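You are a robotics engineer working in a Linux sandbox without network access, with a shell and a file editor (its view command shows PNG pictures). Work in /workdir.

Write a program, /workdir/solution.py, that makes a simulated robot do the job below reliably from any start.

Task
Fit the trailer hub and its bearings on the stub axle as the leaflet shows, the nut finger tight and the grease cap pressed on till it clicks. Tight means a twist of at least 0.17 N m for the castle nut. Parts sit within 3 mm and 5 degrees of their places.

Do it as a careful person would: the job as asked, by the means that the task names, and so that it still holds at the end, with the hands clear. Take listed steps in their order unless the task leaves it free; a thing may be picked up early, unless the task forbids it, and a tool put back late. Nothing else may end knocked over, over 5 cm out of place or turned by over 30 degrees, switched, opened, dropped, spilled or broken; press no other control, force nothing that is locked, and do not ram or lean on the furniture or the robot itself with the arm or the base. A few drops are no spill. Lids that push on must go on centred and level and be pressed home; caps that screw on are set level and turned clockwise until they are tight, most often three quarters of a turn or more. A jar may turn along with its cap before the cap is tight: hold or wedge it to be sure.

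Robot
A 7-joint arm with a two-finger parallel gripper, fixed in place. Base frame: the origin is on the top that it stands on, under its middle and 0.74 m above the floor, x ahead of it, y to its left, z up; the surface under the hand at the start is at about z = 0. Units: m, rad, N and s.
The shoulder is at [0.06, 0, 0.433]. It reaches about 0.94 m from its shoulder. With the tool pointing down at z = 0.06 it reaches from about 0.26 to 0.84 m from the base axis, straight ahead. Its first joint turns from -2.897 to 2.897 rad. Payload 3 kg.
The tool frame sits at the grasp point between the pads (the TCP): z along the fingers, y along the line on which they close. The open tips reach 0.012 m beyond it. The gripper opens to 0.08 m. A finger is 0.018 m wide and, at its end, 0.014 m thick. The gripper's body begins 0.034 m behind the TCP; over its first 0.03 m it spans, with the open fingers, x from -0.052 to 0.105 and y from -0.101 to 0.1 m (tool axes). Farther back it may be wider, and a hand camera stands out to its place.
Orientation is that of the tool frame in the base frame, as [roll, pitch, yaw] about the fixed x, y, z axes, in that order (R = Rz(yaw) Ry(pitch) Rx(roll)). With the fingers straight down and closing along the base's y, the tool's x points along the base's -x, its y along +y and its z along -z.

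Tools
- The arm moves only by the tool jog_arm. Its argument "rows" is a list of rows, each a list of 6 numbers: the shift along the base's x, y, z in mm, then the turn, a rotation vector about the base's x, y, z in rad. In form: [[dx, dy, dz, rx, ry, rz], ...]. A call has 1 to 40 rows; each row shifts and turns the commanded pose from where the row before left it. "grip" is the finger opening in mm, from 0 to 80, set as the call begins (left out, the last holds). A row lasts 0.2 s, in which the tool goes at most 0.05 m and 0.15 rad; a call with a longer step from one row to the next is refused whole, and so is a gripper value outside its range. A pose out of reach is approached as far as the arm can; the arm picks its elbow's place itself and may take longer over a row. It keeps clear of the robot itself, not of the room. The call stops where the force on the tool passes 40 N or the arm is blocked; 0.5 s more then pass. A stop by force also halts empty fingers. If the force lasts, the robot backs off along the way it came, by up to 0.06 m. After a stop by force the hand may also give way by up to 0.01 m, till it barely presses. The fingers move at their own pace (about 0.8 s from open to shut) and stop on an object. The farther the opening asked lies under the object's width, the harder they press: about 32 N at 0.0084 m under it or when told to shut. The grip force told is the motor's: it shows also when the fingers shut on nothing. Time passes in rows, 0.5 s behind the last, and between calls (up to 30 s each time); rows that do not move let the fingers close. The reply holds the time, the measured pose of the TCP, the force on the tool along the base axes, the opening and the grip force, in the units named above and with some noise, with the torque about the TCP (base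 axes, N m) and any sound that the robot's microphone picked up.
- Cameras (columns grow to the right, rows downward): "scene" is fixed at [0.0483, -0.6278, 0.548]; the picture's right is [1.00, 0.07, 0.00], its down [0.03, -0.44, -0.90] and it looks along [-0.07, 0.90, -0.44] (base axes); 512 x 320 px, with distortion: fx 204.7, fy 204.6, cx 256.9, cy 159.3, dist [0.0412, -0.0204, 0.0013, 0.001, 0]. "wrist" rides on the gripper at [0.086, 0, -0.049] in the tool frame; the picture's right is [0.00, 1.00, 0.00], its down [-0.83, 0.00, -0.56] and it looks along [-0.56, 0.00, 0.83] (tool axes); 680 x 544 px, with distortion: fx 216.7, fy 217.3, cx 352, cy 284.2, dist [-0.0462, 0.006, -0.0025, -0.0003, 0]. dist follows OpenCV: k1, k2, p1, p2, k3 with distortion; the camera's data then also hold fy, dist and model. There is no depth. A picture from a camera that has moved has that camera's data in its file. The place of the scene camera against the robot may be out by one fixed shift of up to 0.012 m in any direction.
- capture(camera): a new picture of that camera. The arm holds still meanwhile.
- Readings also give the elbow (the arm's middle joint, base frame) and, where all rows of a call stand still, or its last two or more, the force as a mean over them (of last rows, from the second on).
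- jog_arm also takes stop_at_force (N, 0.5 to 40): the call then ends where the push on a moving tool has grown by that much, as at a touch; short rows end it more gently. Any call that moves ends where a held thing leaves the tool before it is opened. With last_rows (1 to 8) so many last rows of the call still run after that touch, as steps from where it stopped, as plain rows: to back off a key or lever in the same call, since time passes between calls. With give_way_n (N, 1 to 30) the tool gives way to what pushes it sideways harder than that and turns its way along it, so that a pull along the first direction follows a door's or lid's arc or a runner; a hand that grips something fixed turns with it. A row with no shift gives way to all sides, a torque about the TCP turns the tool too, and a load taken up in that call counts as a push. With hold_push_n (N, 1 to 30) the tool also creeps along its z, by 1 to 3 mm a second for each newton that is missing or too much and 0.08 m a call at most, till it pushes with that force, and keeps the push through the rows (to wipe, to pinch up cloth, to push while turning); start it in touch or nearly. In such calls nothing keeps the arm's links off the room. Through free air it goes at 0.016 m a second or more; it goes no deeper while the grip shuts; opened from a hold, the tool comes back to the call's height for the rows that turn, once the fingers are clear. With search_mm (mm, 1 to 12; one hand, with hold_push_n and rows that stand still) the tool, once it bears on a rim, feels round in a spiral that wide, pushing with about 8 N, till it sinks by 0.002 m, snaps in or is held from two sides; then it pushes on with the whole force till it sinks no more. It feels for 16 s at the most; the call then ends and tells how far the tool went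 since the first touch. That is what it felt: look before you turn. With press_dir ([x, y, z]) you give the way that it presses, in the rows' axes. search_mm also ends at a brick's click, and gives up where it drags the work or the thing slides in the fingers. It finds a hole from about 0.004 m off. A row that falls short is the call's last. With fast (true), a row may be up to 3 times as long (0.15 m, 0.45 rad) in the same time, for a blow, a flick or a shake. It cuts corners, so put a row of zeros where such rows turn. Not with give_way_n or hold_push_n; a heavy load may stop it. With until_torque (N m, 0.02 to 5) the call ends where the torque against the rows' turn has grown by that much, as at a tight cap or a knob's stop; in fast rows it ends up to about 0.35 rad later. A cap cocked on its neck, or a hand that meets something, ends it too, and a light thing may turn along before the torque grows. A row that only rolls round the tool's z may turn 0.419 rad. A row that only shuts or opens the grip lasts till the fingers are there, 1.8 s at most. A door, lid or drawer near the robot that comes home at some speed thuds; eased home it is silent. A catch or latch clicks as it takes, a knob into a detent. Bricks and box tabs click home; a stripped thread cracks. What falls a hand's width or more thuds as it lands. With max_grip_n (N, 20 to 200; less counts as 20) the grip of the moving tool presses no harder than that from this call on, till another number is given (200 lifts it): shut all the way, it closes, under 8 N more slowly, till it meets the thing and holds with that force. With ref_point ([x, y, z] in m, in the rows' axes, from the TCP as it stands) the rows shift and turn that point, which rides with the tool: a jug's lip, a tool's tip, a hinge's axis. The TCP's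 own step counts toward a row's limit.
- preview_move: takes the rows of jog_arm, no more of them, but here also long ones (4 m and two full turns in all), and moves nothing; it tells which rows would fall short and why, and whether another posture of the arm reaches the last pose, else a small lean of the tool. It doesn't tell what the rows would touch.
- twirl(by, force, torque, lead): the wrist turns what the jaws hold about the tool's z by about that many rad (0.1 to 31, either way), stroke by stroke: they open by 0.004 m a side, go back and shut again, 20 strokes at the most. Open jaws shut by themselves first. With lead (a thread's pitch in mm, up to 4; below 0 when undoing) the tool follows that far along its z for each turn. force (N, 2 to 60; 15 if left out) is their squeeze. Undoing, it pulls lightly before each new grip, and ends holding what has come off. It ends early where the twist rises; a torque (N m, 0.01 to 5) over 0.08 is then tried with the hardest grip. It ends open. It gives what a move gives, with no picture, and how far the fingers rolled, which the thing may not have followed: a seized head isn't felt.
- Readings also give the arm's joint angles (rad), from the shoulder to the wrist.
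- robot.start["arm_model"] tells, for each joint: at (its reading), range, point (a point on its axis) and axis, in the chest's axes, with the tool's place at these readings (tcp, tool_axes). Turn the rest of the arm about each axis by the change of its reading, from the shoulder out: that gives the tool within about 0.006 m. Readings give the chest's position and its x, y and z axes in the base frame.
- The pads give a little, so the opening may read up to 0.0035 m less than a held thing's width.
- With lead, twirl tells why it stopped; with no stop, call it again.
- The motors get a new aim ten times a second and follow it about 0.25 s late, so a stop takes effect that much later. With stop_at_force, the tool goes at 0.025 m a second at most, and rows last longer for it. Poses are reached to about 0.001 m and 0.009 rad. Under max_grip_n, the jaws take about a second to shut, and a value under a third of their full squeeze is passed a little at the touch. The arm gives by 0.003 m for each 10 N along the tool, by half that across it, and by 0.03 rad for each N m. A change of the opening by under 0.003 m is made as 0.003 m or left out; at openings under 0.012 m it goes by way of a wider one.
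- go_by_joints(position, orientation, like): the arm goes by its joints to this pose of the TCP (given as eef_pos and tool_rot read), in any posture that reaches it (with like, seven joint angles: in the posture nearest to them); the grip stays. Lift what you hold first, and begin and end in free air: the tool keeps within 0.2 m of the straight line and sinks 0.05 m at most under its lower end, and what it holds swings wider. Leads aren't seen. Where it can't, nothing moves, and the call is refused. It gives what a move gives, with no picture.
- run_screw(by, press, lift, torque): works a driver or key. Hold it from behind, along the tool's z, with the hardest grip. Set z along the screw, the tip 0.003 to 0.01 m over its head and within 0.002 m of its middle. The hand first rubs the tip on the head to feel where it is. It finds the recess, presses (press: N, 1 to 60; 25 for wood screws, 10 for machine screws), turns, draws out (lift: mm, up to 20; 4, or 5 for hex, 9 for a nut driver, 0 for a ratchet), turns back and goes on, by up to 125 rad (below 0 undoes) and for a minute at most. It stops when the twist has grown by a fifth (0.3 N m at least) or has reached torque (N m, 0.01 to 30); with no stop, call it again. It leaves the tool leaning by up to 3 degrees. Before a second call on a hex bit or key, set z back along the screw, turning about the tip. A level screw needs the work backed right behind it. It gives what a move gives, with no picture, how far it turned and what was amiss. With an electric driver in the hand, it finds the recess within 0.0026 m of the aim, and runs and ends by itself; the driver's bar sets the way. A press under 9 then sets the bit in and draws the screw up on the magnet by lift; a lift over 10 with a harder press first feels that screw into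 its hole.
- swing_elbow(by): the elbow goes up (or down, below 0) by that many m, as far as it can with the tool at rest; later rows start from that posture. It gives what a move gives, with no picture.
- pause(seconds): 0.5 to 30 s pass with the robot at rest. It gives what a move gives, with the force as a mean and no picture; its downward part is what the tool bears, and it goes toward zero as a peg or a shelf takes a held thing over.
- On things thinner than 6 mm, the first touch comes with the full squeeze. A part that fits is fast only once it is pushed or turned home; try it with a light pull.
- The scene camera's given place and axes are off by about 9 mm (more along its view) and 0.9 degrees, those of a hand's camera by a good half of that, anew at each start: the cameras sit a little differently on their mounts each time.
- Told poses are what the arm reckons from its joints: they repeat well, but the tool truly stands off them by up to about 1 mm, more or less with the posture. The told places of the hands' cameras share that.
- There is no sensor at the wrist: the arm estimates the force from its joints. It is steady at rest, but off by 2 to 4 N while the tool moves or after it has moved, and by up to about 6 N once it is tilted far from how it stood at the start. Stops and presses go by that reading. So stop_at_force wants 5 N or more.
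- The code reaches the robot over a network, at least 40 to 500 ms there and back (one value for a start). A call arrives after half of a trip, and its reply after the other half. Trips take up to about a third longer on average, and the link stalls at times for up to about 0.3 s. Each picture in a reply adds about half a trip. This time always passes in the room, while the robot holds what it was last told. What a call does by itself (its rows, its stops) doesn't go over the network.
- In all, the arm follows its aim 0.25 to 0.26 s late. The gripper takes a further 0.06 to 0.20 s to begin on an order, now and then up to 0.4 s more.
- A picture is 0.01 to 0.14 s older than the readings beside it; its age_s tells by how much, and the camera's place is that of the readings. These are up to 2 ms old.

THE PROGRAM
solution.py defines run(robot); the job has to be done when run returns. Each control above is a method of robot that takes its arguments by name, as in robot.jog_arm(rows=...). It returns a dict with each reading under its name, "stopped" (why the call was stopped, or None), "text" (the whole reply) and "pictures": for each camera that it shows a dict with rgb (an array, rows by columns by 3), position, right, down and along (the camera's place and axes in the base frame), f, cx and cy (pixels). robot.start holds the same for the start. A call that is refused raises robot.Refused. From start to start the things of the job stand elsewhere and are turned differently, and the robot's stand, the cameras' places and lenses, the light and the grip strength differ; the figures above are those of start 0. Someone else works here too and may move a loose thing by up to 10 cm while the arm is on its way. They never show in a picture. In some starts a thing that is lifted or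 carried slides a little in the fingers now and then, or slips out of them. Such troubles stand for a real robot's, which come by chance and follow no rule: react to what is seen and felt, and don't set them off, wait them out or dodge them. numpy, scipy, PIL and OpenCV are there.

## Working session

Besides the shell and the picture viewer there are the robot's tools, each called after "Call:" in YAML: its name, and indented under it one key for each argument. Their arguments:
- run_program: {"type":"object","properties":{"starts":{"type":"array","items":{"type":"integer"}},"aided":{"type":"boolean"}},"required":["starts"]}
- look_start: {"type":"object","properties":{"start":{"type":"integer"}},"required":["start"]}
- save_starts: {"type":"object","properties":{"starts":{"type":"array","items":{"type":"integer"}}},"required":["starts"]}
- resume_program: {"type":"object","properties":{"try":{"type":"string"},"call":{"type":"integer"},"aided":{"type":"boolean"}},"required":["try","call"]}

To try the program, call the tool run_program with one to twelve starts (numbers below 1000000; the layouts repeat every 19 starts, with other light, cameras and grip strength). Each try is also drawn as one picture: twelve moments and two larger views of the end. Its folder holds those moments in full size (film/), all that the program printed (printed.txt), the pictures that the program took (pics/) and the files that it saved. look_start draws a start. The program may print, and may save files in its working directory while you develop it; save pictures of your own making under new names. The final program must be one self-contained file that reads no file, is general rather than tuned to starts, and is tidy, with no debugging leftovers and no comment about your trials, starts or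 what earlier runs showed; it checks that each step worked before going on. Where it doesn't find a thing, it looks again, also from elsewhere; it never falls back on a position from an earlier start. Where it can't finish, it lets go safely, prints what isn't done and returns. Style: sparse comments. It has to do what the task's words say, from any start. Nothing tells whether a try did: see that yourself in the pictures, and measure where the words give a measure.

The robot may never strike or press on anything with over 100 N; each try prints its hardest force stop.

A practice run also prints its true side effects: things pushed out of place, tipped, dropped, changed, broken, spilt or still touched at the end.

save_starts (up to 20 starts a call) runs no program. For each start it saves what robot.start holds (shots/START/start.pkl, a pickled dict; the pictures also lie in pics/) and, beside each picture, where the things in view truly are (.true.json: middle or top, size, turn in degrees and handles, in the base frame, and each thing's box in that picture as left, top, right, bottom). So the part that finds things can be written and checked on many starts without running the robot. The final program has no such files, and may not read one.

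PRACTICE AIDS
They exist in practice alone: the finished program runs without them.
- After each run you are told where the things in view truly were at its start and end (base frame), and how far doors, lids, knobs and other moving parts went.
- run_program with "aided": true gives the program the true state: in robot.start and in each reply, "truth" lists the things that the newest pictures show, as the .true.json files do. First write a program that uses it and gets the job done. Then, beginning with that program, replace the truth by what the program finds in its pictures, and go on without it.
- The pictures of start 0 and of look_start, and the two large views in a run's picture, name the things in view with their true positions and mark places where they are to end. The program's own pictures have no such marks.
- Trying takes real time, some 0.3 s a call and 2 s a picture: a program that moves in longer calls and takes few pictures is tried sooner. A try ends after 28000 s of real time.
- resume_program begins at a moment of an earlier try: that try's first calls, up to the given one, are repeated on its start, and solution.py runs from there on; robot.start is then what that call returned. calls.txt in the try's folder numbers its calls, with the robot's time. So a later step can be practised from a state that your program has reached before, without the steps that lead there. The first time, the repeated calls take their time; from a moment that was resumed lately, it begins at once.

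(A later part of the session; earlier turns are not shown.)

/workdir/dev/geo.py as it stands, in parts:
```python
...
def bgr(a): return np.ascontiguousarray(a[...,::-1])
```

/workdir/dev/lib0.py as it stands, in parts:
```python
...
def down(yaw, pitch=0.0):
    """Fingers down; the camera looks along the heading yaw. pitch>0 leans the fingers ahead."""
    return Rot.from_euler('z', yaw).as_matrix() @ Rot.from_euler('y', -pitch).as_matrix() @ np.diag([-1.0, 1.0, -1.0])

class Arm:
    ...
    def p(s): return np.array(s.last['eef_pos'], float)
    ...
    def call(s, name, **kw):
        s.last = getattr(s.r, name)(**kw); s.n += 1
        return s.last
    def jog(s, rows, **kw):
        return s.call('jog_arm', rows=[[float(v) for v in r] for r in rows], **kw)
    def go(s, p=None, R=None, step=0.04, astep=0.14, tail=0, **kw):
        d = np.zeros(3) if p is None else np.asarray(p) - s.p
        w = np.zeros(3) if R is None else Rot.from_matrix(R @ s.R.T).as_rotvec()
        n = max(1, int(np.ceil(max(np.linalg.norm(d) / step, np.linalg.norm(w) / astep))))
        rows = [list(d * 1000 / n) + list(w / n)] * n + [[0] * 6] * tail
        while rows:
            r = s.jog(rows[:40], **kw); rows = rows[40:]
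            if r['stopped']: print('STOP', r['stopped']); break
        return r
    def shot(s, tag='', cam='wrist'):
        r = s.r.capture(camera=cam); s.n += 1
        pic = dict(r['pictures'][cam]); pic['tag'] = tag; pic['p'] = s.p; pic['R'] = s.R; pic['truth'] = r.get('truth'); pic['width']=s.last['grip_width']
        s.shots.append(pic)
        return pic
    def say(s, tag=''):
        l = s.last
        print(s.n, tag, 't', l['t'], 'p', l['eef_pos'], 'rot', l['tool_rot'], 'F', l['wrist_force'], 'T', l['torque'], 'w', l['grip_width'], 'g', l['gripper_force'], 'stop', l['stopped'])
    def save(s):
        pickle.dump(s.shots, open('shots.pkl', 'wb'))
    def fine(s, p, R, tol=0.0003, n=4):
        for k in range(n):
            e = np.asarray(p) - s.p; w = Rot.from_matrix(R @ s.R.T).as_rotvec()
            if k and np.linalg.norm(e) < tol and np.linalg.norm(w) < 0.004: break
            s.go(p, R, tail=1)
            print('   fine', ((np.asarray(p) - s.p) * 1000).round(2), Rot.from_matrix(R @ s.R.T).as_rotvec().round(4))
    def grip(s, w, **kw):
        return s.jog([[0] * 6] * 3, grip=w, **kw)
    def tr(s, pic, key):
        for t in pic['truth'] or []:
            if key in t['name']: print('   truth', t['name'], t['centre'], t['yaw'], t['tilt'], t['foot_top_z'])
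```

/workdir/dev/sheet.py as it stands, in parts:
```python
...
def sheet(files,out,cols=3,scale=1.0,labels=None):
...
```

```bash
cd /workdir && grep -v -e '^chest' -e '^elbow' -e '^joint' -e '^tool_rot' -e '^torque' -e '^eef' -e '^wrist' -e '^grip' runs/006_start1/printed.txt | head -62 | cut -c1-170; python3 - <<'E'
import sys; sys.path.insert(0,'dev')
from geo import *; from sheet import sheet
S=pickle.load(open('runs/006_start1/shots.pkl','rb'))
sheet([cv2.rotate(bgr(s['rgb']),cv2.ROTATE_180)[70:350,200:460] for s in S],'dev/b.png',5,1.4)
E
```

```text
   fine [ 0.7 -0.1  1.2] [-0.0067 -0.0014 -0.0006]
   fine [-0.2  0.5  0. ] [-0.001   0.0052 -0.0006]
   fine [ 0.4 -0.5  0.1] [ 0.0051 -0.0018  0.0074]
   fine [-0.2  0.4  0.3] [ 0.0051 -0.0018 -0.0006]
7 down t 11.4 p [0.5851, 0.4835, 0.0138] rot [3.138, -0.002, -2.641] F [-0.6, -0.3, 1.3] T [-0.06, -0.03, 0.1] w 0.0678 g 0.1 stop None
8 grip t 14.8 p [0.5853, 0.4831, 0.0145] rot [3.138, -0.002, -2.641] F [0.1, -0.2, 0.9] T [-0.07, 0.06, 0.07] w 0.0269 g 23.2 stop None
7, 0.302]
9 lift t 16.6 p [0.5847, 0.4831, 0.1703] rot [3.138, 0.0, -2.641] F [-0.7, 0.4, 1.2] T [0.04, -0.01, 0.18] w 0.0269 g 22.8 stop None
   truth hub oil seal [0.584, 0.483, 0.16] -86.0 0 [0.155, 0.165]
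   fine [-0.3  0.3  0.2] [ 0.0031  0.004  -0.0006]
   fine [ 0.5 -0.6  0.3] [-0.0022 -0.0035 -0.0026]
   fine [-0.1  0.2 -0.5] [ 0.0039  0.0044 -0.0006]
   fine [-0.1 -0.1 -0.4] [-0.0022 -0.0035 -0.0026]
   truth hub oil seal [0.52, 0.187, 0.125] -86.0 0 [0.121, 0.13]
17 lowered t 27.9 p [0.5199, 0.1869, 0.0798] rot [3.138, -0.005, -2.642] F [0.6, 0.5, 1.1] T [-0.04, 0.07, 0.23] w 0.0467 g 26.4 stop None
   truth hub oil seal [0.52, 0.187, 0.069] -86.0 0 [0.065, 0.074]
t: 29.7
mean force: [0.55, 0.58, 1.24]
   truth hub oil seal [0.52, 0.187, 0.046] -85.0 0 [0.041, 0.05]
   truth hub oil seal [0.52, 0.187, 0.046] -85.0 0 [0.041, 0.05]
   fine [ 0.3  0.7 -0.5] [ 0.0016  0.005  -0.0016]
   fine [ 0.  -0.2 -0.1] [-0.0046 -0.002  -0.0016]
   fine [-0.3 -0.2  0.3] [ 0.0036 -0.002   0.0006]
   fine [0.3 0.6 0. ] [ 0.0036 -0.002   0.0006]
29 down t 41.9 p [0.5665, 0.3257, 0.0135] rot [-3.138, -0.002, 3.141] F [0.3, 0.4, 1.0] T [-0.06, 0.13, 0.0] w 0.0646 g 0.1 stop None
30 grip t 44.2 p [0.5663, 0.3256, 0.0133] rot [-3.14, 0.002, -3.14] F [0.0, 0.4, 0.9] T [-0.01, 0.1, 0.03] w 0.0432 g 21.8 stop None
53, 0.593]
31 lift t 45.8 p [0.5656, 0.3264, 0.17] rot [-3.14, 0.0, 3.142] F [-1.0, 0.4, -0.2] T [-0.09, -0.07, 0.26] w 0.0432 g 21.6 stop None
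   truth large taper bearing [0.566, 0.327, 0.165] 165.0 0 [0.157, 0.173]
   fine [ 0.  -0.3 -0.4] [ 0.0006  0.002  -0.0016]
   fine [-0.3 -0.1  0. ] [ 0.0006  0.002  -0.0004]
   fine [-0.1  0.   0.4] [-0.0046 -0.005   0.0086]
   fine [-0.1  0.1 -0.3] [-0.0006  0.002  -0.0016]
   truth large taper bearing [0.52, 0.187, 0.13] 165.0 0 [0.122, 0.138]
39 lowered t 55.5 p [0.5197, 0.1863, 0.0839] rot [3.141, 0.002, -3.14] F [0.3, -0.5, 0.6] T [0.04, 0.02, 0.23] w 0.0432 g 20.9 stop None
   truth large taper bearing [0.52, 0.187, 0.078] 165.0 0 [0.07, 0.086]
t: 57.4
mean force: [0.22, -0.6, 1.45]
   truth large taper bearing [0.52, 0.187, 0.056] 165.0 0 [0.048, 0.064]
   truth large taper bearing [0.52, 0.187, 0.056] 165.0 0 [0.048, 0.064]
   fine [-0.4 -0.1 -0.4] [ 0.0104 -0.0015  0.0056]
   fine [-0.3  0.1 -0.2] [-0.0023  0.0011 -0.0034]
   fine [-0.3  0.1 -0.2] [-0.0023  0.0011 -0.0034]
   fine [ 0.4 -0.8  0.7] [ 0.0026 -0.0065  0.0056]
51 down t 69.5 p [0.4391, 0.0376, 0.0526] rot [3.141, -0.007, -2.676] F [1.2, 0.3, 1.1] T [-0.21, 0.22, 0.31] w 0.072 g 0.1 stop None
52 grip t 71.9 p [0.4386, 0.0378, 0.0522] rot [3.141, -0.009, -2.676] F [0.0, -1.3, 1.1] T [-0.55, 0.06, 0.03] w 0.0518 g 22.5 stop None
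2]
53 lift t 73.3 p [0.4386, 0.0378, 0.1697] rot [3.141, -0.007, -2.676] F [0.6, 0.3, -6.2] T [-0.19, 0.09, 0.01] w 0.0518 g 22.1 stop None
   truth trailer hub [0.439, 0.038, 0.148] -153.0 0 [0.118, 0.178]
   fine [-0.4  0.9 -0.2] [-0.0023 -0.0012 -0.0024]
   fine [ 0.8 -0.1  0. ] [-0.0014 -0.003  -0.0024]
   fine [-0.9  0.3  0.1] [-0.0005 -0.0025  0.0066]
   fine [ 0.3 -0.5 -0.1] [ 0.0041  0.0043 -0.0013]
   truth trailer hub [0.52, 0.188, 0.153] -153.0 1 [0.122, 0.184]
STOP stopped in row 19: the force on the tool changed by as much as was asked; the commanded pose now lies on the row's line, as far along as the tool got
61 lowered t 84.9 p [0.5196, 0.1873, 0.0901] rot [-3.14, 0.007, -2.668] F [0.8, 1.0, -5.2] T [0.06, 0.12, 0.04] w 0.0518 g 22.0 stop stopped in row 19: the force on the t
   truth trailer hub [0.52, 0.187, 0.068] -153.0 0 [0.038, 0.099]
t: 86.9
mean force: [0.83, 0.71, 0.56]
   truth trailer hub [0.52, 0.188, 0.067] -153.0 1 [0.036, 0.098]
   truth trailer hub [0.52, 0.188, 0.067] -153.0 1 [0.036, 0.098]
```

View /workdir/dev/b.png

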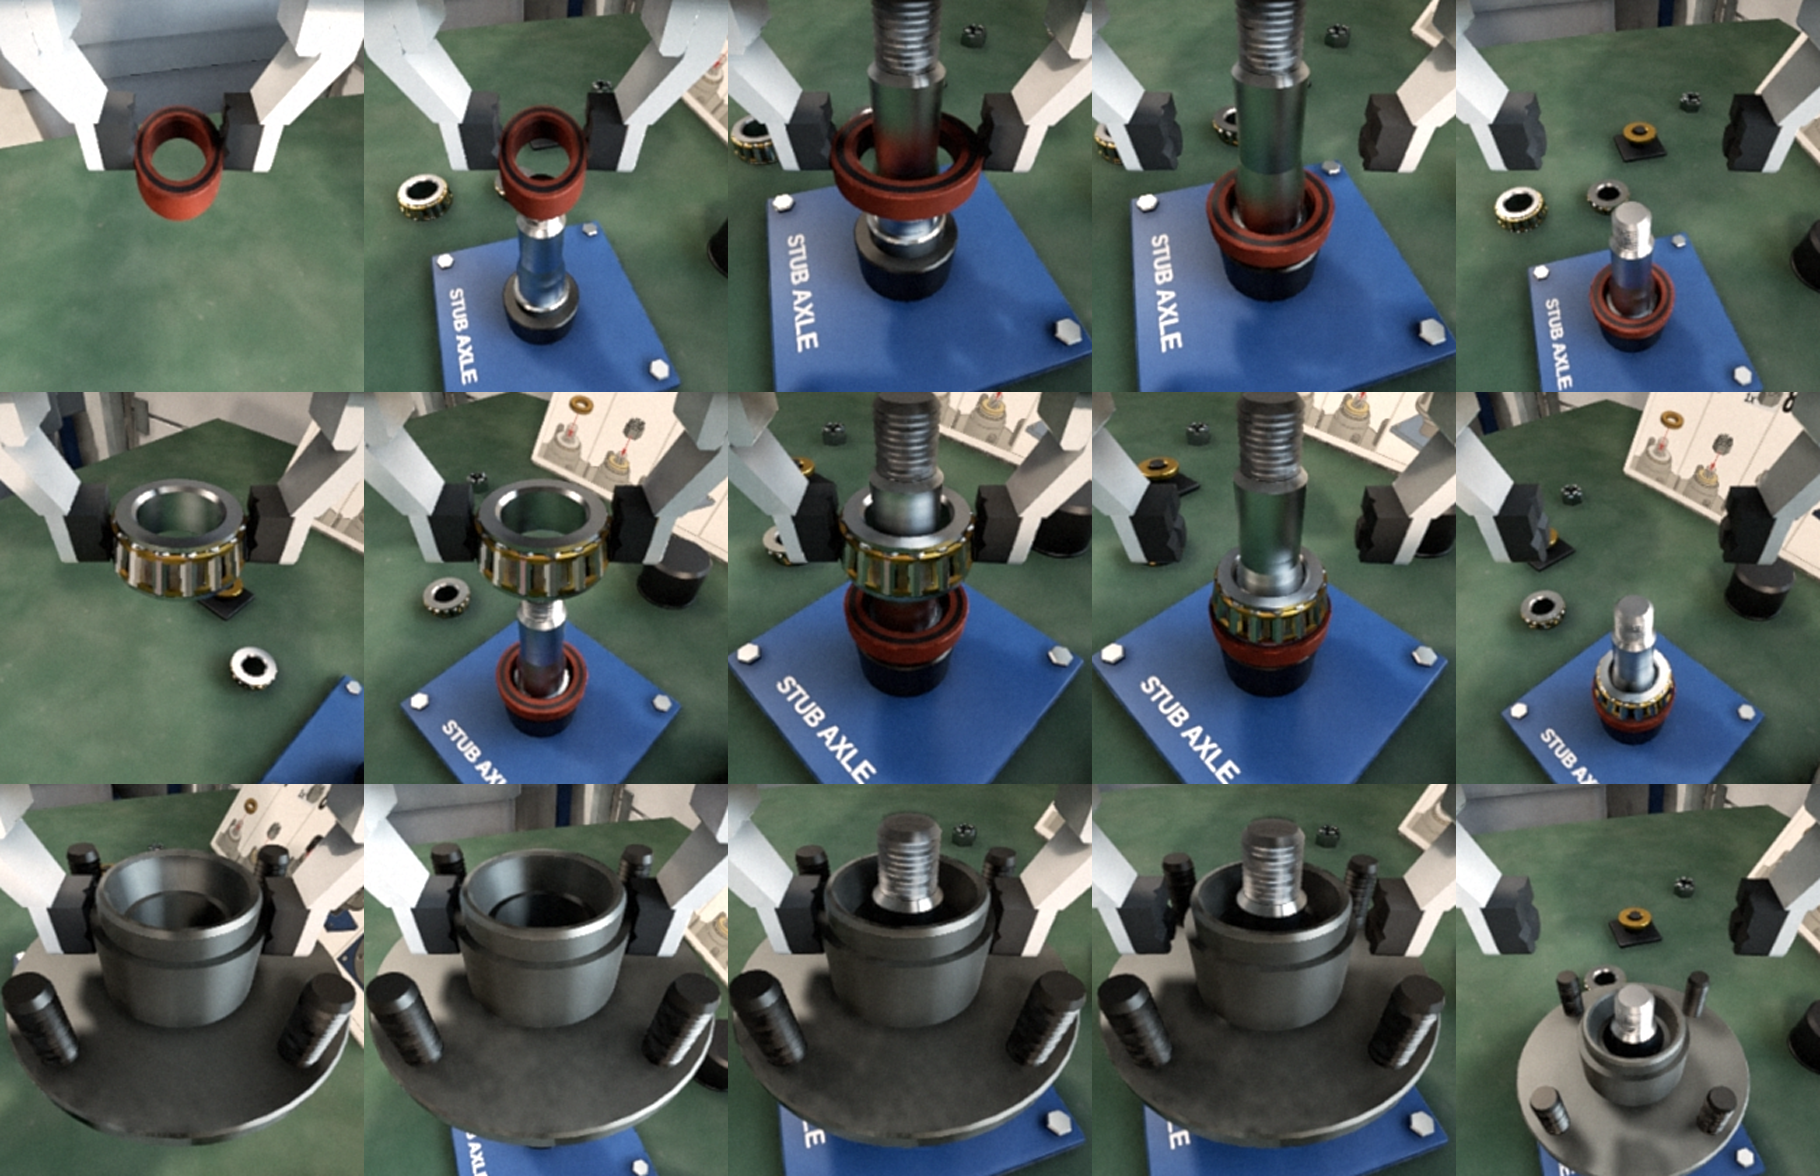

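```bash
cd /workdir && sed -n 15,25p runs/006_start1/calls.txt; cat > dev/e4.py <<'E'
def run(robot):
    a = Arm(robot)
    A = np.array([0.5198, 0.1867, 0])
    hd = -0.78; th = np.radians(55); u = np.array([np.cos(hd), np.sin(hd), 0])
    R = down(hd + np.pi, -th)
    tip = R @ np.array([-0.009, 0, 0.012])
    a.go(A + [0, 0, 0.2])
    w = Rot.from_matrix(R @ a.R.T).as_rotvec(); d = A - u * 0.05 + [0, 0, 0.2] - a.p
    r = robot.preview_move(rows=[list(map(float, np.r_[d * 1000, w])), [0, 0, -130, 0, 0, 0], list(map(float, np.r_[u * 50, 0, 0, 0])), [900, 0, 0, 0, 0, 0]]); print(r)
    a.go(A - u * 0.05 + [0, 0, 0.2], down(hd + np.pi), grip=30); a.go(None, R); a.say('tilt'); print(a.last['joint angles'])
    a.go(A - u * 0.05 + [0, 0, 0.062] - tip); a.say('low'); a.tr(a.shot('seal'), 'seal')
    a.go(A + [0, 0, 0.062] - tip, R, step=0.005, stop_at_force=8); a.say('in'); a.tr(a.shot('seal'), 'seal'); a.shot('s', 'scene'); print(a.last['joint angles'])
    for k in range(12):
        r = a.jog([[0, 0, -2, 0, 0, 0]] + [[0] * 6] * 3, stop_at_force=30); a.say('press'); print('  tip', (a.p + tip).round(4), r.get('mean force'), r['text'][r['text'].find('chest axes') + 60:])
        if k > 3: a.tr(a.shot('seal'), 'seal')
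        if r['stopped'] or r['wrist_force'][2] > 30: break
    a.go(a.p + [0, 0, 0.015]); a.go(a.p - u * 0.05); a.tr(a.shot('seal'), 'seal')
    a.go(np.r_[a.p[:2], 0.2]); a.go(None, down(hd + np.pi)); a.go(None, down(0.4))
    a.save()
E
cat dev/lib0.py dev/e4.py > solution.py
```

```text
15 23.9 s jog_arm
16 24.1 s capture
17 27.9 s jog_arm
18 28.1 s capture
19 29.7 s jog_arm
20 30.0 s capture
21 31.2 s jog_arm
22 31.4 s capture
23 32.7 s jog_arm
24 34.2 s jog_arm
25 36.1 s jog_arm
```

Call:
resume_program:
  try: "006_start1"
  call: 21
  aided: true

```text
start 1: the program ran to its end; ended at 75 s after 35 calls; force stops 0; side effects: none; picture: runs/007_start1/film.png
truly, at the start (base frame, m): hub oil seal middle [0.585, 0.483, 0.005], turned -87.0 degrees; large taper bearing middle [0.566, 0.326, 0.008], turned 165.0 degrees; trailer hub middle [0.439, 0.038, 0.03], turned -153.0 degrees; small taper bearing middle [0.616, 0.265, 0.007], turned -81.0 degrees; thrust washer middle [0.706, 0.281, 0.018], turned -135.0 degrees; castle nut middle [0.813, 0.266, 0.008], turned -23.0 degrees; grease cap middle [0.639, 0.076, 0.018], turned -5.0 degrees
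truly, at the end (base frame, m): hub oil seal middle [0.52, 0.187, 0.04], turned -85.0 degrees; large taper bearing middle [0.566, 0.326, 0.008], turned 165.0 degrees; trailer hub middle [0.439, 0.038, 0.03], turned -153.0 degrees; small taper bearing middle [0.616, 0.265, 0.007], turned -81.0 degrees; thrust washer middle [0.706, 0.281, 0.018], turned -135.0 degrees; castle nut middle [0.813, 0.266, 0.008], turned -23.0 degrees; grease cap middle [0.639, 0.076, 0.018], turned -5.0 degrees; hub leaflet middle [0.793, -0.009, 0.133], turned -138.0 degrees
5, 0.0708] rot [3.134, -0.959, -0.771] F [1.6, 0.9, 2.6] T [-0.06, 0.18, 0.08] w 0.0298 g 0.0 stop None
  tip [0.5186 0.1862 0.0565] [1.56, 0.9, 2.54] 0]]
12 press t 50.0 p [0.5155, 0.1897, 0.0692] rot [3.134, -0.959, -0.771] F [1.8, 0.5, 2.7] T [-0.01, 0.14, 0.11] w 0.0298 g 0.0 stop None
  tip [0.5188 0.1864 0.0549] [1.75, 0.51, 2.66] 0]]
13 press t 51.5 p [0.5154, 0.1899, 0.0672] rot [3.134, -0.959, -0.771] F [2.1, -0.1, 2.0] T [0.1, 0.19, 0.12] w 0.0298 g 0.1 stop None
  tip [0.5187 0.1866 0.0529] [2.0, -0.11, 1.94] 0]]
   truth hub oil seal [0.52, 0.187, 0.046] -85.0 0 [0.041, 0.05]
15 press t 53.4 p [0.5156, 0.1897, 0.0652] rot [3.134, -0.959, -0.771] F [1.7, 0.7, 2.4] T [0.02, 0.24, 0.13] w 0.0298 g 0.0 stop None
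  tip [0.5189 0.1864 0.0509] [1.69, 0.63, 2.41] 0]]
   truth hub oil seal [0.52, 0.187, 0.046] -85.0 0 [0.041, 0.05]
17 press t 55.3 p [0.5158, 0.1901, 0.0639] rot [3.134, -0.959, -0.771] F [1.2, 0.5, 5.1] T [-0.01, 0.2, 0.14] w 0.0298 g 0.1 stop None
  tip [0.5191 0.1868 0.0496] [1.3, 0.49, 5.08] 0]]
   truth hub oil seal [0.52, 0.187, 0.046] -85.0 0 [0.041, 0.05]
19 press t 57.2 p [0.5162, 0.1897, 0.0629] rot [3.137, -0.96, -0.773] F [1.0, -0.2, 9.3] T [-0.01, 0.0, 0.12] w 0.0298 g 0.0 stop None
  tip [0.5195 0.1864 0.0486] [0.95, -0.08, 9.3] 0.0, 1.0]]
   truth hub oil seal [0.52, 0.187, 0.045] -85.0 1 [0.039, 0.05]
21 press t 59.0 p [0.5174, 0.1909, 0.0628] rot [3.138, -0.963, -0.774] F [1.2, -0.1, 13.8] T [-0.08, 0.14, 0.15] w 0.0298 g 0.0 stop None
  tip [0.5207 0.1876 0.0485] [1.17, 0.02, 13.75] 2, -0.0001, 1.0]]
   truth hub oil seal [0.52, 0.187, 0.044] -85.0 2 [0.039, 0.05]
23 press t 60.9 p [0.5174, 0.1901, 0.0608] rot [3.138, -0.965, -0.774] F [2.1, -0.8, 14.6] T [0.02, 0.12, 0.17] w 0.0298 g 0.1 stop None
  tip [0.5207 0.1868 0.0465] [2.01, -0.72, 14.3] 2, -0.0001, 1.0]]
   truth hub oil seal [0.52, 0.187, 0.042] -86.0 9 [0.033, 0.052]
25 press t 62.7 p [0.5179, 0.1905, 0.0595] rot [3.138, -0.965, -0.774] F [1.7, -0.9, 15.9] T [-0.1, 0.05, 0.14] w 0.0298 g 0.0 stop None
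  tip [0.5212 0.1872 0.0452] [1.81, -0.92, 15.8] 2, -0.0001, 1.0]]
   truth hub oil seal [0.52, 0.187, 0.041] -85.0 7 [0.032, 0.05]
27 press t 64.6 p [0.5176, 0.1903, 0.0587] rot [3.14, -0.965, -0.776] F [1.9, -0.4, 17.6] T [-0.05, 0.07, 0.15] w 0.0298 g 0.0 stop None
  tip [0.5209 0.187  0.0444] [1.77, -0.47, 17.6] 3, -0.0001, 1.0]]
   truth hub oil seal [0.52, 0.187, 0.04] -85.0 5 [0.033, 0.048]
   truth hub oil seal [0.52, 0.187, 0.04] -85.0 5 [0.033, 0.048]
```

```bash
cd /workdir && head -14 runs/007_start1/printed.txt | cut -c1-900; python3 - <<'E'
import sys; sys.path.insert(0,'dev')
from geo import *; from sheet import sheet
S=pickle.load(open('runs/007_start1/shots.pkl','rb'))
sheet([bgr(S[i]['rgb'])[250:544,220:480] if i!=2 else cv2.resize(bgr(S[2]['rgb'])[80:227,180:310],None,fx=2,fy=2) for i in (0,1,2,7,10,11)],'dev/b.png',6,1.2)
E
```

```text
{'stopped': None, 'text': 'would fall short: row 4 (row 4: the arm is stretched; short by 0.547 m and 0.0 rad; no clear posture reaches the last pose from here)', 'would fall short': 'row 4 (row 4: the arm is stretched; short by 0.547 m and 0.0 rad; no clear posture reaches the last pose from here)', 'truth': [{'name': 'hub oil seal', 'centre': [0.52, 0.187, 0.046], 'size': [0.048, 0.048, 0.009], 'yaw': -85.0, 'tilt': 0, 'foot_top_z': [0.041, 0.05]}, {'name': 'large taper bearing', 'centre': [0.566, 0.326, 0.008], 'size': [0.045, 0.045, 0.016], 'yaw': 165.0, 'tilt': 0, 'foot_top_z': [0.0, 0.016]}, {'name': 'trailer hub', 'centre': [0.439, 0.038, 0.03], 'size': [0.12, 0.12, 0.06], 'yaw': -153.0, 'tilt': 0, 'foot_top_z': [0.0, 0.06]}, {'name': 'small taper bearing', 'centre': [0.616, 0.265, 0.007], 'size': [0.038, 0.038, 0.014], 'yaw': -81.0, 'tilt': 0, 'foot_top_z': [0.0, 0.014]}, {'name'
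3 tilt t 38.2 p [0.4852, 0.2213, 0.2005] rot [-3.131, -0.958, -0.78] F [1.9, -0.3, 2.9] T [0.12, 0.41, -0.01] w 0.0298 g 0.0 stop None
[0.623, 0.349, 0.117, 2.382, -1.379, 1.025, -0.482]
4 low t 39.7 p [0.481, 0.2254, 0.0756] rot [-3.133, -0.96, -0.784] F [2.3, 0.6, 1.8] T [-0.09, 0.16, 0.06] w 0.0298 g 0.0 stop None
   truth hub oil seal [0.52, 0.187, 0.046] -85.0 0 [0.041, 0.05]
6 in t 43.0 p [0.5162, 0.1901, 0.0765] rot [3.134, -0.957, -0.77] F [1.8, -0.1, 2.2] T [0.04, 0.12, -0.02] w 0.0298 g 0.1 stop None
   truth hub oil seal [0.52, 0.187, 0.046] -85.0 0 [0.041, 0.05]
[0.625, 0.707, 0.003, 2.201, -1.566, 0.942, -0.291]
9 press t 45.3 p [0.5153, 0.1896, 0.0754] rot [3.134, -0.959, -0.771] F [1.6, 0.3, 2.3] T [0.17, 0.28, 0.04] w 0.0298 g 0.1 stop None
  tip [0.5186 0.1863 0.0611] [1.49, 0.25, 2.23] 0]]
10 press t 46.9 p [0.5154, 0.1896, 0.0733] rot [3.134, -0.959, -0.771] F [1.7, 0.9, 2.9] T [0.0, 0.2, -0.01] w 0.0298 g 0.1 stop None
  tip [0.5187 0.1863 0.059 ] [1.59, 0.86, 2.88] 0]]
11 press t 48.4 p [0.5153, 0.1895, 0.0708] rot [3.134, -0.959, -0.771] F [1.6, 0.9, 2.6] T [-0.06, 0.18, 0.08] w 0.0298 g 0.0 stop None
  tip [0.5186 0.1862 0.0565] [1.56, 0.9, 2.54] 0]]
```

View /workdir/dev/b.png

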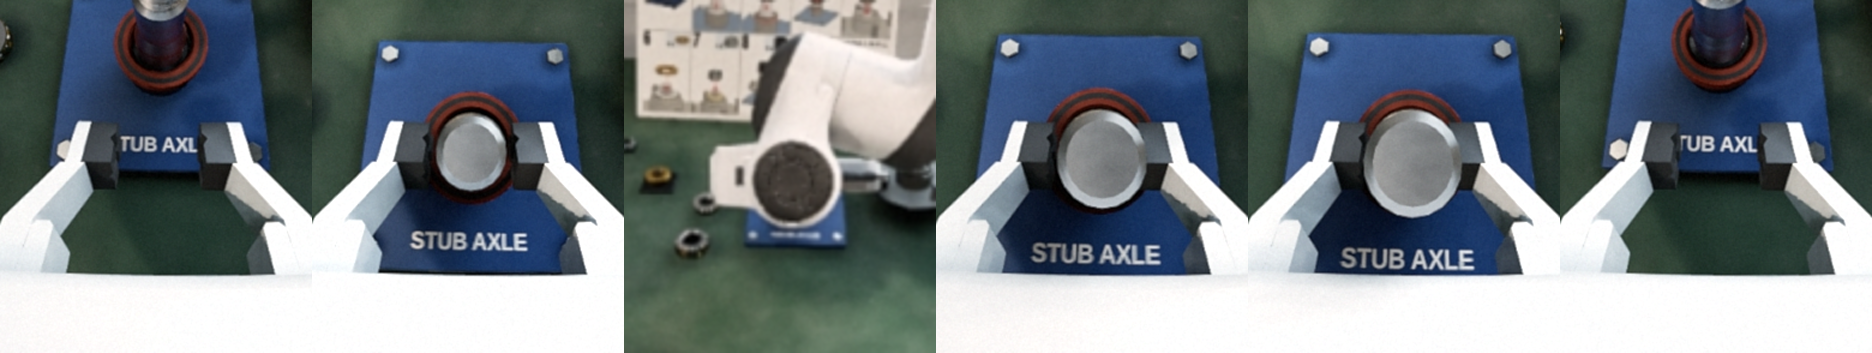

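```bash
cd /workdir && python3 - <<'E'
s=open('dev/lib0.py').read()
s=s.replace("""            print('   fine', ((np.asarray(p) - s.p) * 1000).round(2), Rot.from_matrix(R @ s.R.T).as_rotvec().round(4))
""","").replace("tol=0.0003, n=4","tol=0.0005, n=2")
s=s.replace("""        print(s.n, tag, 't', l['t'], 'p', l['eef_pos'], 'rot', l['tool_rot'], 'F', l['wrist_force'], 'T', l['torque'], 'w', l['grip_width'], 'g', l['gripper_force'], 'stop', l['stopped'])""",
"""        known = ('stopped', 'text', 't', 'eef_pos', 'tool_rot', 'wrist_force', 'torque', 'grip_width', 'gripper_force', 'joint angles', 'elbow', "joints allow a turn about the tool's z of", 'chest position', 'chest axes', 'truth', 'pictures', 'mean force')
        print(s.n, tag, 'p', l['eef_pos'], 'F', l['wrist_force'], 'Tz', l['torque'][2], 'w', l['grip_width'], 'g', l['gripper_force'], (l['stopped'] or '')[:70], {k: v for k, v in l.items() if k not in known} or '')""")
s=s.replace("if r['stopped']: print('STOP', r['stopped']); break","if r['stopped']: break")
open('dev/lib0.py','w').write(s)
E
cat > dev/e5.py <<'E'
def run(robot):
    a = Arm(robot)
    T = {t['name']: t for t in robot.start['truth']}
    A = np.array([0.5198, 0.1867, 0])
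    hd = -0.78; th = np.radians(55); u = np.array([np.cos(hd), np.sin(hd), 0])
    R = down(hd + np.pi, -th)
    tip = R @ np.array([-0.009, 0, 0.012])
    a.go(A + [0, 0, 0.2])
    a.go(A - u * 0.05 + [0, 0, 0.2], down(hd + np.pi), grip=33); a.go(None, R)
    a.go(A - u * 0.05 + [0, 0, 0.058] - tip)
    a.go(A + [0, 0, 0.058] - tip, R, step=0.005, stop_at_force=8); a.fine(A + [0, 0, 0.056] - tip, R)
    a.jog([[0, 0, -1, 0, 0, 0]] * 30, stop_at_force=28); a.say('press'); print((a.p + tip).round(4)); a.tr(a.shot('seal'), 'seal')
    a.go(a.p + [0, 0, 0.015]); a.go(a.p - u * 0.05); a.tr(a.shot('seal'), 'seal')
    a.go(np.r_[a.p[:2], 0.2]); a.go(None, down(hd + np.pi)); a.go(None, down(0.4))
    def pick(name, z, yaw, w, pitch=0):
        c = np.r_[T[name]['centre'][:2], 0]; R = down(yaw, pitch)
        a.go(np.r_[a.p[:2], 0.2]); a.go(c + [0, 0, 0.2], R, grip=w + 20)
        a.fine(c + [0, 0, z + 0.04], R)
        a.go(c + [0, 0, z], step=0.01, stop_at_force=8)
        a.grip(0, max_grip_n=25); a.say('grip')
        a.go(c + [0, 0, 0.17]); a.tr(a.shot(name), name)
        return R
    def place(name, R, z0, z1, w):
        a.go(A + [0, 0, 0.17], R); a.fine(A + [0, 0, z0], R); a.tr(a.shot(name), name)
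        a.go(A + [0, 0, z1], step=0.003, stop_at_force=8); a.say('lowered'); a.tr(a.shot(name), name)
        r = a.grip(w + 12); a.say('open')
        a.go(A + [0, 0, 0.15]); a.tr(a.shot(name), name)
    R = pick('large taper bearing', 0.0135, 0.0, 45); place('large taper bearing', R, 0.135, 0.080, 45)
    R = pick('trailer hub', 0.052, np.radians(-153 + 180), 52); place('trailer hub', R, 0.175, 0.078, 52)
    R = pick('small taper bearing', 0.0135, 0.5, 38); place('small taper bearing', R, 0.135, 0.080, 38)
    R = pick('thrust washer', 0.025, 0.4, 34); place('thrust washer', R, 0.135, 0.090, 34)
    a.save()
E
cat dev/lib0.py dev/e5.py > solution.py
```

```text
(no output)
```

Call:
resume_program:
  try: "006_start1"
  call: 21
  aided: true

```text
start 1: the program ran to its end; ended at 161 s after 83 calls; force stops 0; side effects: none; picture: runs/008_start1/film.png
truly, at the start (base frame, m): hub oil seal middle [0.585, 0.483, 0.005], turned -87.0 degrees; large taper bearing middle [0.566, 0.326, 0.008], turned 165.0 degrees; trailer hub middle [0.439, 0.038, 0.03], turned -153.0 degrees; small taper bearing middle [0.616, 0.265, 0.007], turned -81.0 degrees; thrust washer middle [0.706, 0.281, 0.018], turned -135.0 degrees; castle nut middle [0.813, 0.266, 0.008], turned -23.0 degrees; grease cap middle [0.639, 0.076, 0.018], turned -5.0 degrees
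truly, at the end (base frame, m): trailer hub middle [0.52, 0.187, 0.065], turned -155.0 degrees; small taper bearing middle [0.616, 0.265, 0.007], turned -81.0 degrees; thrust washer middle [0.52, 0.187, 0.098], turned -138.0 degrees; castle nut middle [0.813, 0.266, 0.008], turned -23.0 degrees; grease cap middle [0.639, 0.076, 0.018], turned -5.0 degrees; hub leaflet middle [0.793, -0.009, 0.133], turned -138.0 degrees
, 0.0797] F [-0.6, 0.8, 0.9] Tz 0.16 w 0.0432 g 21.5  
   truth large taper bearing [0.52, 0.188, 0.075] 165.0 1 [0.066, 0.083]
30 open p [0.5196, 0.1871, 0.0797] F [-0.6, 1.2, 1.6] Tz 0.16 w 0.057 g 0.0  
   truth large taper bearing [0.52, 0.187, 0.052] 165.0 0 [0.044, 0.06]
38 grip p [0.4385, 0.0377, 0.0518] F [0.6, -1.9, 0.5] Tz 0.19 w 0.0518 g 22.5  
   truth trailer hub [0.439, 0.039, 0.148] -153.0 0 [0.118, 0.178]
   truth trailer hub [0.52, 0.187, 0.153] -153.0 0 [0.123, 0.183]
45 lowered p [0.5199, 0.1868, 0.0861] F [-0.4, 1.0, -4.0] Tz -0.01 w 0.0518 g 22.3 stopped in row 33: the force on the tool changed by as much as was ask {'stopped in row 33': "the force on the tool changed by as much as was asked; the commanded pose now lies on the row's line, as far along as the tool got"}
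   truth trailer hub [0.52, 0.187, 0.065] -153.0 0 [0.035, 0.095]
47 open p [0.5199, 0.1868, 0.086] F [0.1, 0.6, 1.6] Tz 0.08 w 0.064 g 0.0  
   truth trailer hub [0.52, 0.187, 0.065] -153.0 0 [0.035, 0.095]
55 grip p [0.6157, 0.2652, 0.0364] F [-1.0, -0.3, 3.3] Tz 0.09 w 0.0003 g 0.0  
   truth small taper bearing [0.616, 0.265, 0.007] -81.0 0 [0.0, 0.014]
   truth small taper bearing [0.616, 0.265, 0.007] -81.0 0 [0.0, 0.014]
62 lowered p [0.5198, 0.1866, 0.1251] F [-0.4, 0.2, 1.4] Tz 0.21 w 0.0003 g 0.1 stopped in row 5: the force on the tool changed by as much as was aske {'stopped in row 5': "the force on the tool changed by as much as was asked; the commanded pose now lies on the row's line, as far along as the tool got"}
   truth small taper bearing [0.616, 0.265, 0.007] -81.0 0 [0.0, 0.014]
64 open p [0.5197, 0.1867, 0.125] F [-0.3, 0.3, 1.3] Tz 0.2 w 0.0506 g 0.0  
   truth small taper bearing [0.616, 0.265, 0.007] -81.0 0 [0.0, 0.014]
72 grip p [0.7055, 0.2813, 0.0247] F [-0.1, -0.4, 1.3] Tz 0.12 w 0.0326 g 21.5  
   truth thrust washer [0.706, 0.281, 0.164] -135.0 0 [0.162, 0.166]
   truth thrust washer [0.52, 0.187, 0.129] -135.0 0 [0.127, 0.131]
79 lowered p [0.5202, 0.1869, 0.1066] F [-2.4, -1.1, 9.0] Tz 0.23 w 0.0326 g 21.1 stopped in row 13: the force on the tool changed by as much as was ask {'stopped in row 13': "the force on the tool changed by as much as was asked; the commanded pose now lies on the row's line, as far along as the tool got"}
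   truth thrust washer [0.52, 0.187, 0.1] -136.0 0 [0.098, 0.102]
81 open p [0.5203, 0.1869, 0.1067] F [-0.3, 1.0, 1.0] Tz 0.06 w 0.0454 g 0.1  
   truth thrust washer [0.52, 0.187, 0.098] -138.0 1 [0.096, 0.101]
```

```bash
cd /workdir && head -9 runs/008_start1/printed.txt | cut -c1-200; python3 - <<'E'
import sys; sys.path.insert(0,'dev')
from geo import *; from sheet import sheet
S=pickle.load(open('runs/008_start1/shots.pkl','rb'))
print([s['tag'] for s in S])
sheet([cv2.rotate(bgr(S[i]['rgb']),cv2.ROTATE_180)[70:350,200:460] for i in (1,5,9,15,16,17)],'dev/b.png',6,1.2)
E
grep -n "" runs/008_start1/calls.txt | sed -n '66,76p'
```

```text
8 press p [0.5168, 0.1906, 0.0572] F [-2.2, 1.2, 8.2] Tz 0.1 w 0.032 g 0.7 stopped in row 23: the force on the tool changed by as much as was ask {'stopped in row 23': "the force on the tool changed b
[0.5201 0.1873 0.0429]
   truth hub oil seal [0.519, 0.187, 0.039] -85.0 0 [0.034, 0.043]
   truth hub oil seal [0.519, 0.187, 0.039] -85.0 0 [0.034, 0.043]
21 grip p [0.5661, 0.3258, 0.0133] F [0.3, 0.5, 1.5] Tz 0.22 w 0.0432 g 21.7  
   truth large taper bearing [0.566, 0.327, 0.165] 165.0 0 [0.157, 0.173]
   truth large taper bearing [0.52, 0.188, 0.129] 165.0 1 [0.121, 0.138]
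28 lowered p [0.5196, 0.1871, 0.0797] F [-0.6, 0.8, 0.9] Tz 0.16 w 0.0432 g 21.5  
   truth large taper bearing [0.52, 0.188, 0.075] 165.0 1 [0.066, 0.083]
['seal', 'seal', 'large taper bearing', 'large taper bearing', 'large taper bearing', 'large taper bearing', 'trailer hub', 'trailer hub', 'trailer hub', 'trailer hub', 'small taper bearing', 'small taper bearing', 'small taper bearing', 'small taper bearing', 'thrust washer', 'thrust washer', 'thrust washer', 'thrust washer']
66:66 110.6 s jog_arm
67:67 110.8 s capture
68:68 112.7 s jog_arm
69:69 114.0 s jog_arm
70:70 114.2 s capture
71:71 115.5 s jog_arm
72:72 117.2 s jog_arm
73:73 119.0 s jog_arm
74:74 120.2 s jog_arm
75:75 122.0 s jog_arm
76:76 125.6 s jog_arm
```

View /workdir/dev/b.png

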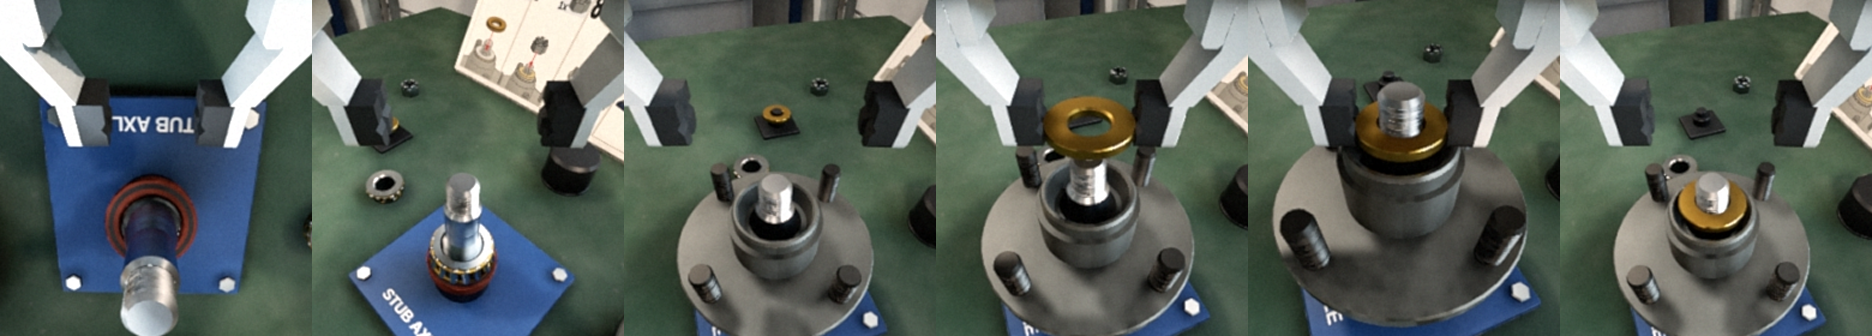

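```bash
cd /workdir && cat > dev/e6.py <<'E'
def run(robot):
    a = Arm(robot)
    T = {'small taper bearing': [0.616, 0.265], 'thrust washer': [0.706, 0.281], 'castle nut': [0.813, 0.266], 'grease cap': [0.639, 0.076]}
    A = np.array([0.5198, 0.1867, 0])
    def pick(name, z, yaw, w, pitch=0, sh=0):
        c = np.r_[T[name], 0]; R = down(yaw, pitch)
        c = c - sh * np.array([np.cos(yaw), np.sin(yaw), 0])
        a.go(np.r_[a.p[:2], 0.17]); a.go(c + [0, 0, 0.17 if not pitch else 0.06], R, grip=w + 20)
        a.fine(c + [0, 0, z + 0.04], R)
        a.go(c + [0, 0, z], step=0.01, stop_at_force=8)
        a.grip(0, max_grip_n=25); a.say('grip')
        a.go(c + [0, 0, 0.17 if not pitch else 0.06]); a.tr(a.shot(name), name)
        return R
    def place(name, R, z0, z1, w):
        a.go(A + [0, 0, 0.17], R); a.fine(A + [0, 0, z0], R); a.tr(a.shot(name), name)
        a.go(A + [0, 0, z1], step=0.003, stop_at_force=8); a.say('lowered'); a.tr(a.shot(name), name)
        r = a.grip(w + 12); a.say('open')
        a.go(A + [0, 0, 0.15]); a.tr(a.shot(name), name)
    a.go(A + [0, 0, 0.17], down(2.0)); a.go(None, down(3.7))
    R = pick('small taper bearing', 0.0135, 3.7, 38); place('small taper bearing', R, 0.135, 0.080, 38)
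    a.go(A + [0, 0, 0.17], down(2.0)); a.go(None, down(0.4))
    R = pick('thrust washer', 0.027, 0.4, 34); place('thrust washer', R, 0.135, 0.090, 34)
    y = np.radians(7)
    R = pick('castle nut', 0.015, y, 24, 0.2, 0.001)
    a.go([0.68, 0.38, 0.06]); a.go([0.68, 0.38, 0.010], step=0.003, stop_at_force=6); a.say('set'); a.grip(44); a.go([0.68, 0.38, 0.06]); s = a.shot('nut'); a.tr(s, 'nut')
    t = [t for t in s['truth'] if 'nut' in t['name']][0]; T['castle nut'] = t['centre'][:2]
    R = pick('castle nut', 0.0135, np.radians((t['yaw'] + 90) % 60), 24)
    a.go(A + [0, 0, 0.17], R); a.fine(A + [0, 0, 0.135], R); a.tr(a.shot('nut'), 'nut')
    a.go(A + [0, 0, 0.11], step=0.003, stop_at_force=6); a.say('lowered'); a.tr(a.shot('nut'), 'nut')
    for k in range(3):
        r = a.call('twirl', by=20, force=15, torque=0.25, lead=2.0); a.say('twirl'); print(r['t'], r['tool_rot']); a.tr(a.shot('nut'), 'nut')
    a.save()
E
cat dev/lib0.py dev/e6.py > solution.py
```

```text
(no output)
```

Call:
resume_program:
  try: "008_start1"
  call: 69
  aided: true

```text
start 1: the program ran to its end; ended at 375 s after 70 calls; force stops 0; side effects: none; picture: runs/009_start1/film.png
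truly, at the start (base frame, m): hub oil seal middle [0.585, 0.483, 0.005], turned -87.0 degrees; large taper bearing middle [0.566, 0.326, 0.008], turned 165.0 degrees; trailer hub middle [0.439, 0.038, 0.03], turned -153.0 degrees; small taper bearing middle [0.616, 0.265, 0.007], turned -81.0 degrees; thrust washer middle [0.706, 0.281, 0.018], turned -135.0 degrees; castle nut middle [0.813, 0.266, 0.008], turned -23.0 degrees; grease cap middle [0.639, 0.076, 0.018], turned -5.0 degrees
truly, at the end (base frame, m): trailer hub middle [0.52, 0.187, 0.065], turned -153.0 degrees; small taper bearing middle [0.52, 0.187, 0.091], turned -80.0 degrees; thrust washer middle [0.52, 0.187, 0.1], turned -135.0 degrees; castle nut middle [0.52, 0.187, 0.109], turned -24.0 degrees; grease cap middle [0.639, 0.076, 0.018], turned -5.0 degrees; hub leaflet middle [0.793, -0.009, 0.133], turned -138.0 degrees
 p [0.7054, 0.2811, 0.0272] F [0.1, 1.3, 0.7] Tz 0.11 w 0.0326 g 26.0  
   truth thrust washer [0.706, 0.282, 0.161] -135.0 0 [0.159, 0.163]
   truth thrust washer [0.52, 0.187, 0.125] -135.0 0 [0.123, 0.127]
33 lowered p [0.5203, 0.1866, 0.1097] F [0.1, 0.6, 2.8] Tz 0.19 w 0.0326 g 24.9 stopped in row 10: the force on the tool changed by as much as was ask {'stopped in row 10': "the force on the tool changed by as much as was asked; the commanded pose now lies on the row's line, as far along as the tool got"}
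   truth thrust washer [0.52, 0.187, 0.1] -135.0 0 [0.098, 0.102]
35 open p [0.5203, 0.1865, 0.1096] F [0.1, 0.4, 2.6] Tz 0.21 w 0.0454 g 0.0  
   truth thrust washer [0.52, 0.187, 0.1] -136.0 0 [0.098, 0.102]
43 grip p [0.8123, 0.2656, 0.0155] F [-0.1, -0.7, 1.2] Tz 0.13 w 0.0234 g 21.3  
   truth castle nut [0.813, 0.267, 0.053] -23.0 0 [0.045, 0.06]
47 set p [0.6803, 0.3806, 0.0151] F [0.6, 0.7, 1.6] Tz 0.03 w 0.0234 g 21.9 stopped in row 17: the force on the tool changed by as much as was ask {'stopped in row 17': "the force on the tool changed by as much as was asked; the commanded pose now lies on the row's line, as far along as the tool got"}
   truth castle nut [0.681, 0.381, 0.008] -23.0 0 [0.0, 0.015]
56 grip p [0.681, 0.3808, 0.0134] F [1.1, 0.2, 0.8] Tz 0.29 w 0.0237 g 21.7  
   truth castle nut [0.68, 0.381, 0.165] -23.0 0 [0.157, 0.172]
   truth castle nut [0.519, 0.187, 0.13] -23.0 0 [0.122, 0.137]
63 lowered p [0.5198, 0.1868, 0.1245] F [-0.2, 0.0, 2.1] Tz 0.11 w 0.0237 g 21.8 stopped in row 5: the force on the tool changed by as much as was aske {'stopped in row 5': "the force on the tool changed by as much as was asked; the commanded pose now lies on the row's line, as far along as the tool got"}
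   truth castle nut [0.52, 0.187, 0.118] -23.0 0 [0.111, 0.126]
65 twirl p [0.5193, 0.1866, 0.1209] F [-0.2, 1.0, 1.9] Tz 0.15 w 0.0378 g 0.0  {'fingers rolled': 17.977, 'strokes': 7}
275.3 [3.131, -0.01, 0.981]
   truth castle nut [0.52, 0.187, 0.114] 26.0 0 [0.106, 0.121]
67 twirl p [0.5198, 0.1868, 0.1174] F [1.0, 0.7, 0.7] Tz -0.02 w 0.0378 g 0.0  {'fingers rolled': 15.708, 'strokes': 6}
338.2 [3.129, -0.002, 0.967]
   truth castle nut [0.52, 0.187, 0.11] -155.0 0 [0.103, 0.118]
69 twirl p [0.5192, 0.1861, 0.1164] F [1.0, 0.5, 0.6] Tz 0.1 w 0.0378 g 0.0 the twist at the wrist rose to the torque asked for {'fingers rolled': 3.648, 'strokes': 4}
374.3 [-3.126, 0.004, -1.988]
   truth castle nut [0.52, 0.187, 0.109] -24.0 0 [0.102, 0.117]
```

```bash
cd /workdir; head -9 runs/009_start1/printed.txt | cut -c1-150; tail -8 runs/009_start1/calls.txt; python3 - <<'E'
import sys; sys.path.insert(0,'dev')
from geo import *; from sheet import sheet
S=pickle.load(open('runs/009_start1/shots.pkl','rb'))
print([s['tag'] for s in S])
sheet([cv2.rotate(bgr(S[i]['rgb']),cv2.ROTATE_180)[70:270,230:430] for i in (1,2,3,5,6,7,11,12,13,15)],'dev/b.png',5,1.6)
E
```

```text
8 grip p [0.6151, 0.265, 0.0134] F [-0.2, 0.4, 0.9] Tz 0.08 w 0.0368 g 21.5  
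   truth small taper bearing [0.616, 0.265, 0.164] -81.0 0 [0.157, 0.171]
   truth small taper bearing [0.52, 0.187, 0.129] -81.0 0 [0.122, 0.136]
14 lowered p [0.5202, 0.187, 0.1068] F [0.4, 0.8, 0.9] Tz -0.03 w 0.0365 g 25.9 stopped in row 12: the force on the tool changed by as much as was ask
   truth small taper bearing [0.52, 0.187, 0.1] -80.0 2 [0.093, 0.108]
16 open p [0.5202, 0.187, 0.1068] F [0.6, 0.9, 0.6] Tz -0.03 w 0.0496 g 0.1  
   truth small taper bearing [0.519, 0.187, 0.091] -80.0 0 [0.084, 0.098]
26 grip p [0.7054, 0.2811, 0.0272] F [0.1, 1.3, 0.7] Tz 0.11 w 0.0326 g 26.0  
   truth thrust washer [0.706, 0.282, 0.161] -135.0 0 [0.159, 0.163]
132 210.9 s jog_arm
133 211.1 s capture
134 275.3 s twirl
135 275.5 s capture
136 338.2 s twirl
137 338.4 s capture
138 374.3 s twirl
139 374.5 s capture
['small taper bearing', 'small taper bearing', 'small taper bearing', 'small taper bearing', 'thrust washer', 'thrust washer', 'thrust washer', 'thrust washer', 'castle nut', 'nut', 'castle nut', 'nut', 'nut', 'nut', 'nut', 'nut']
```

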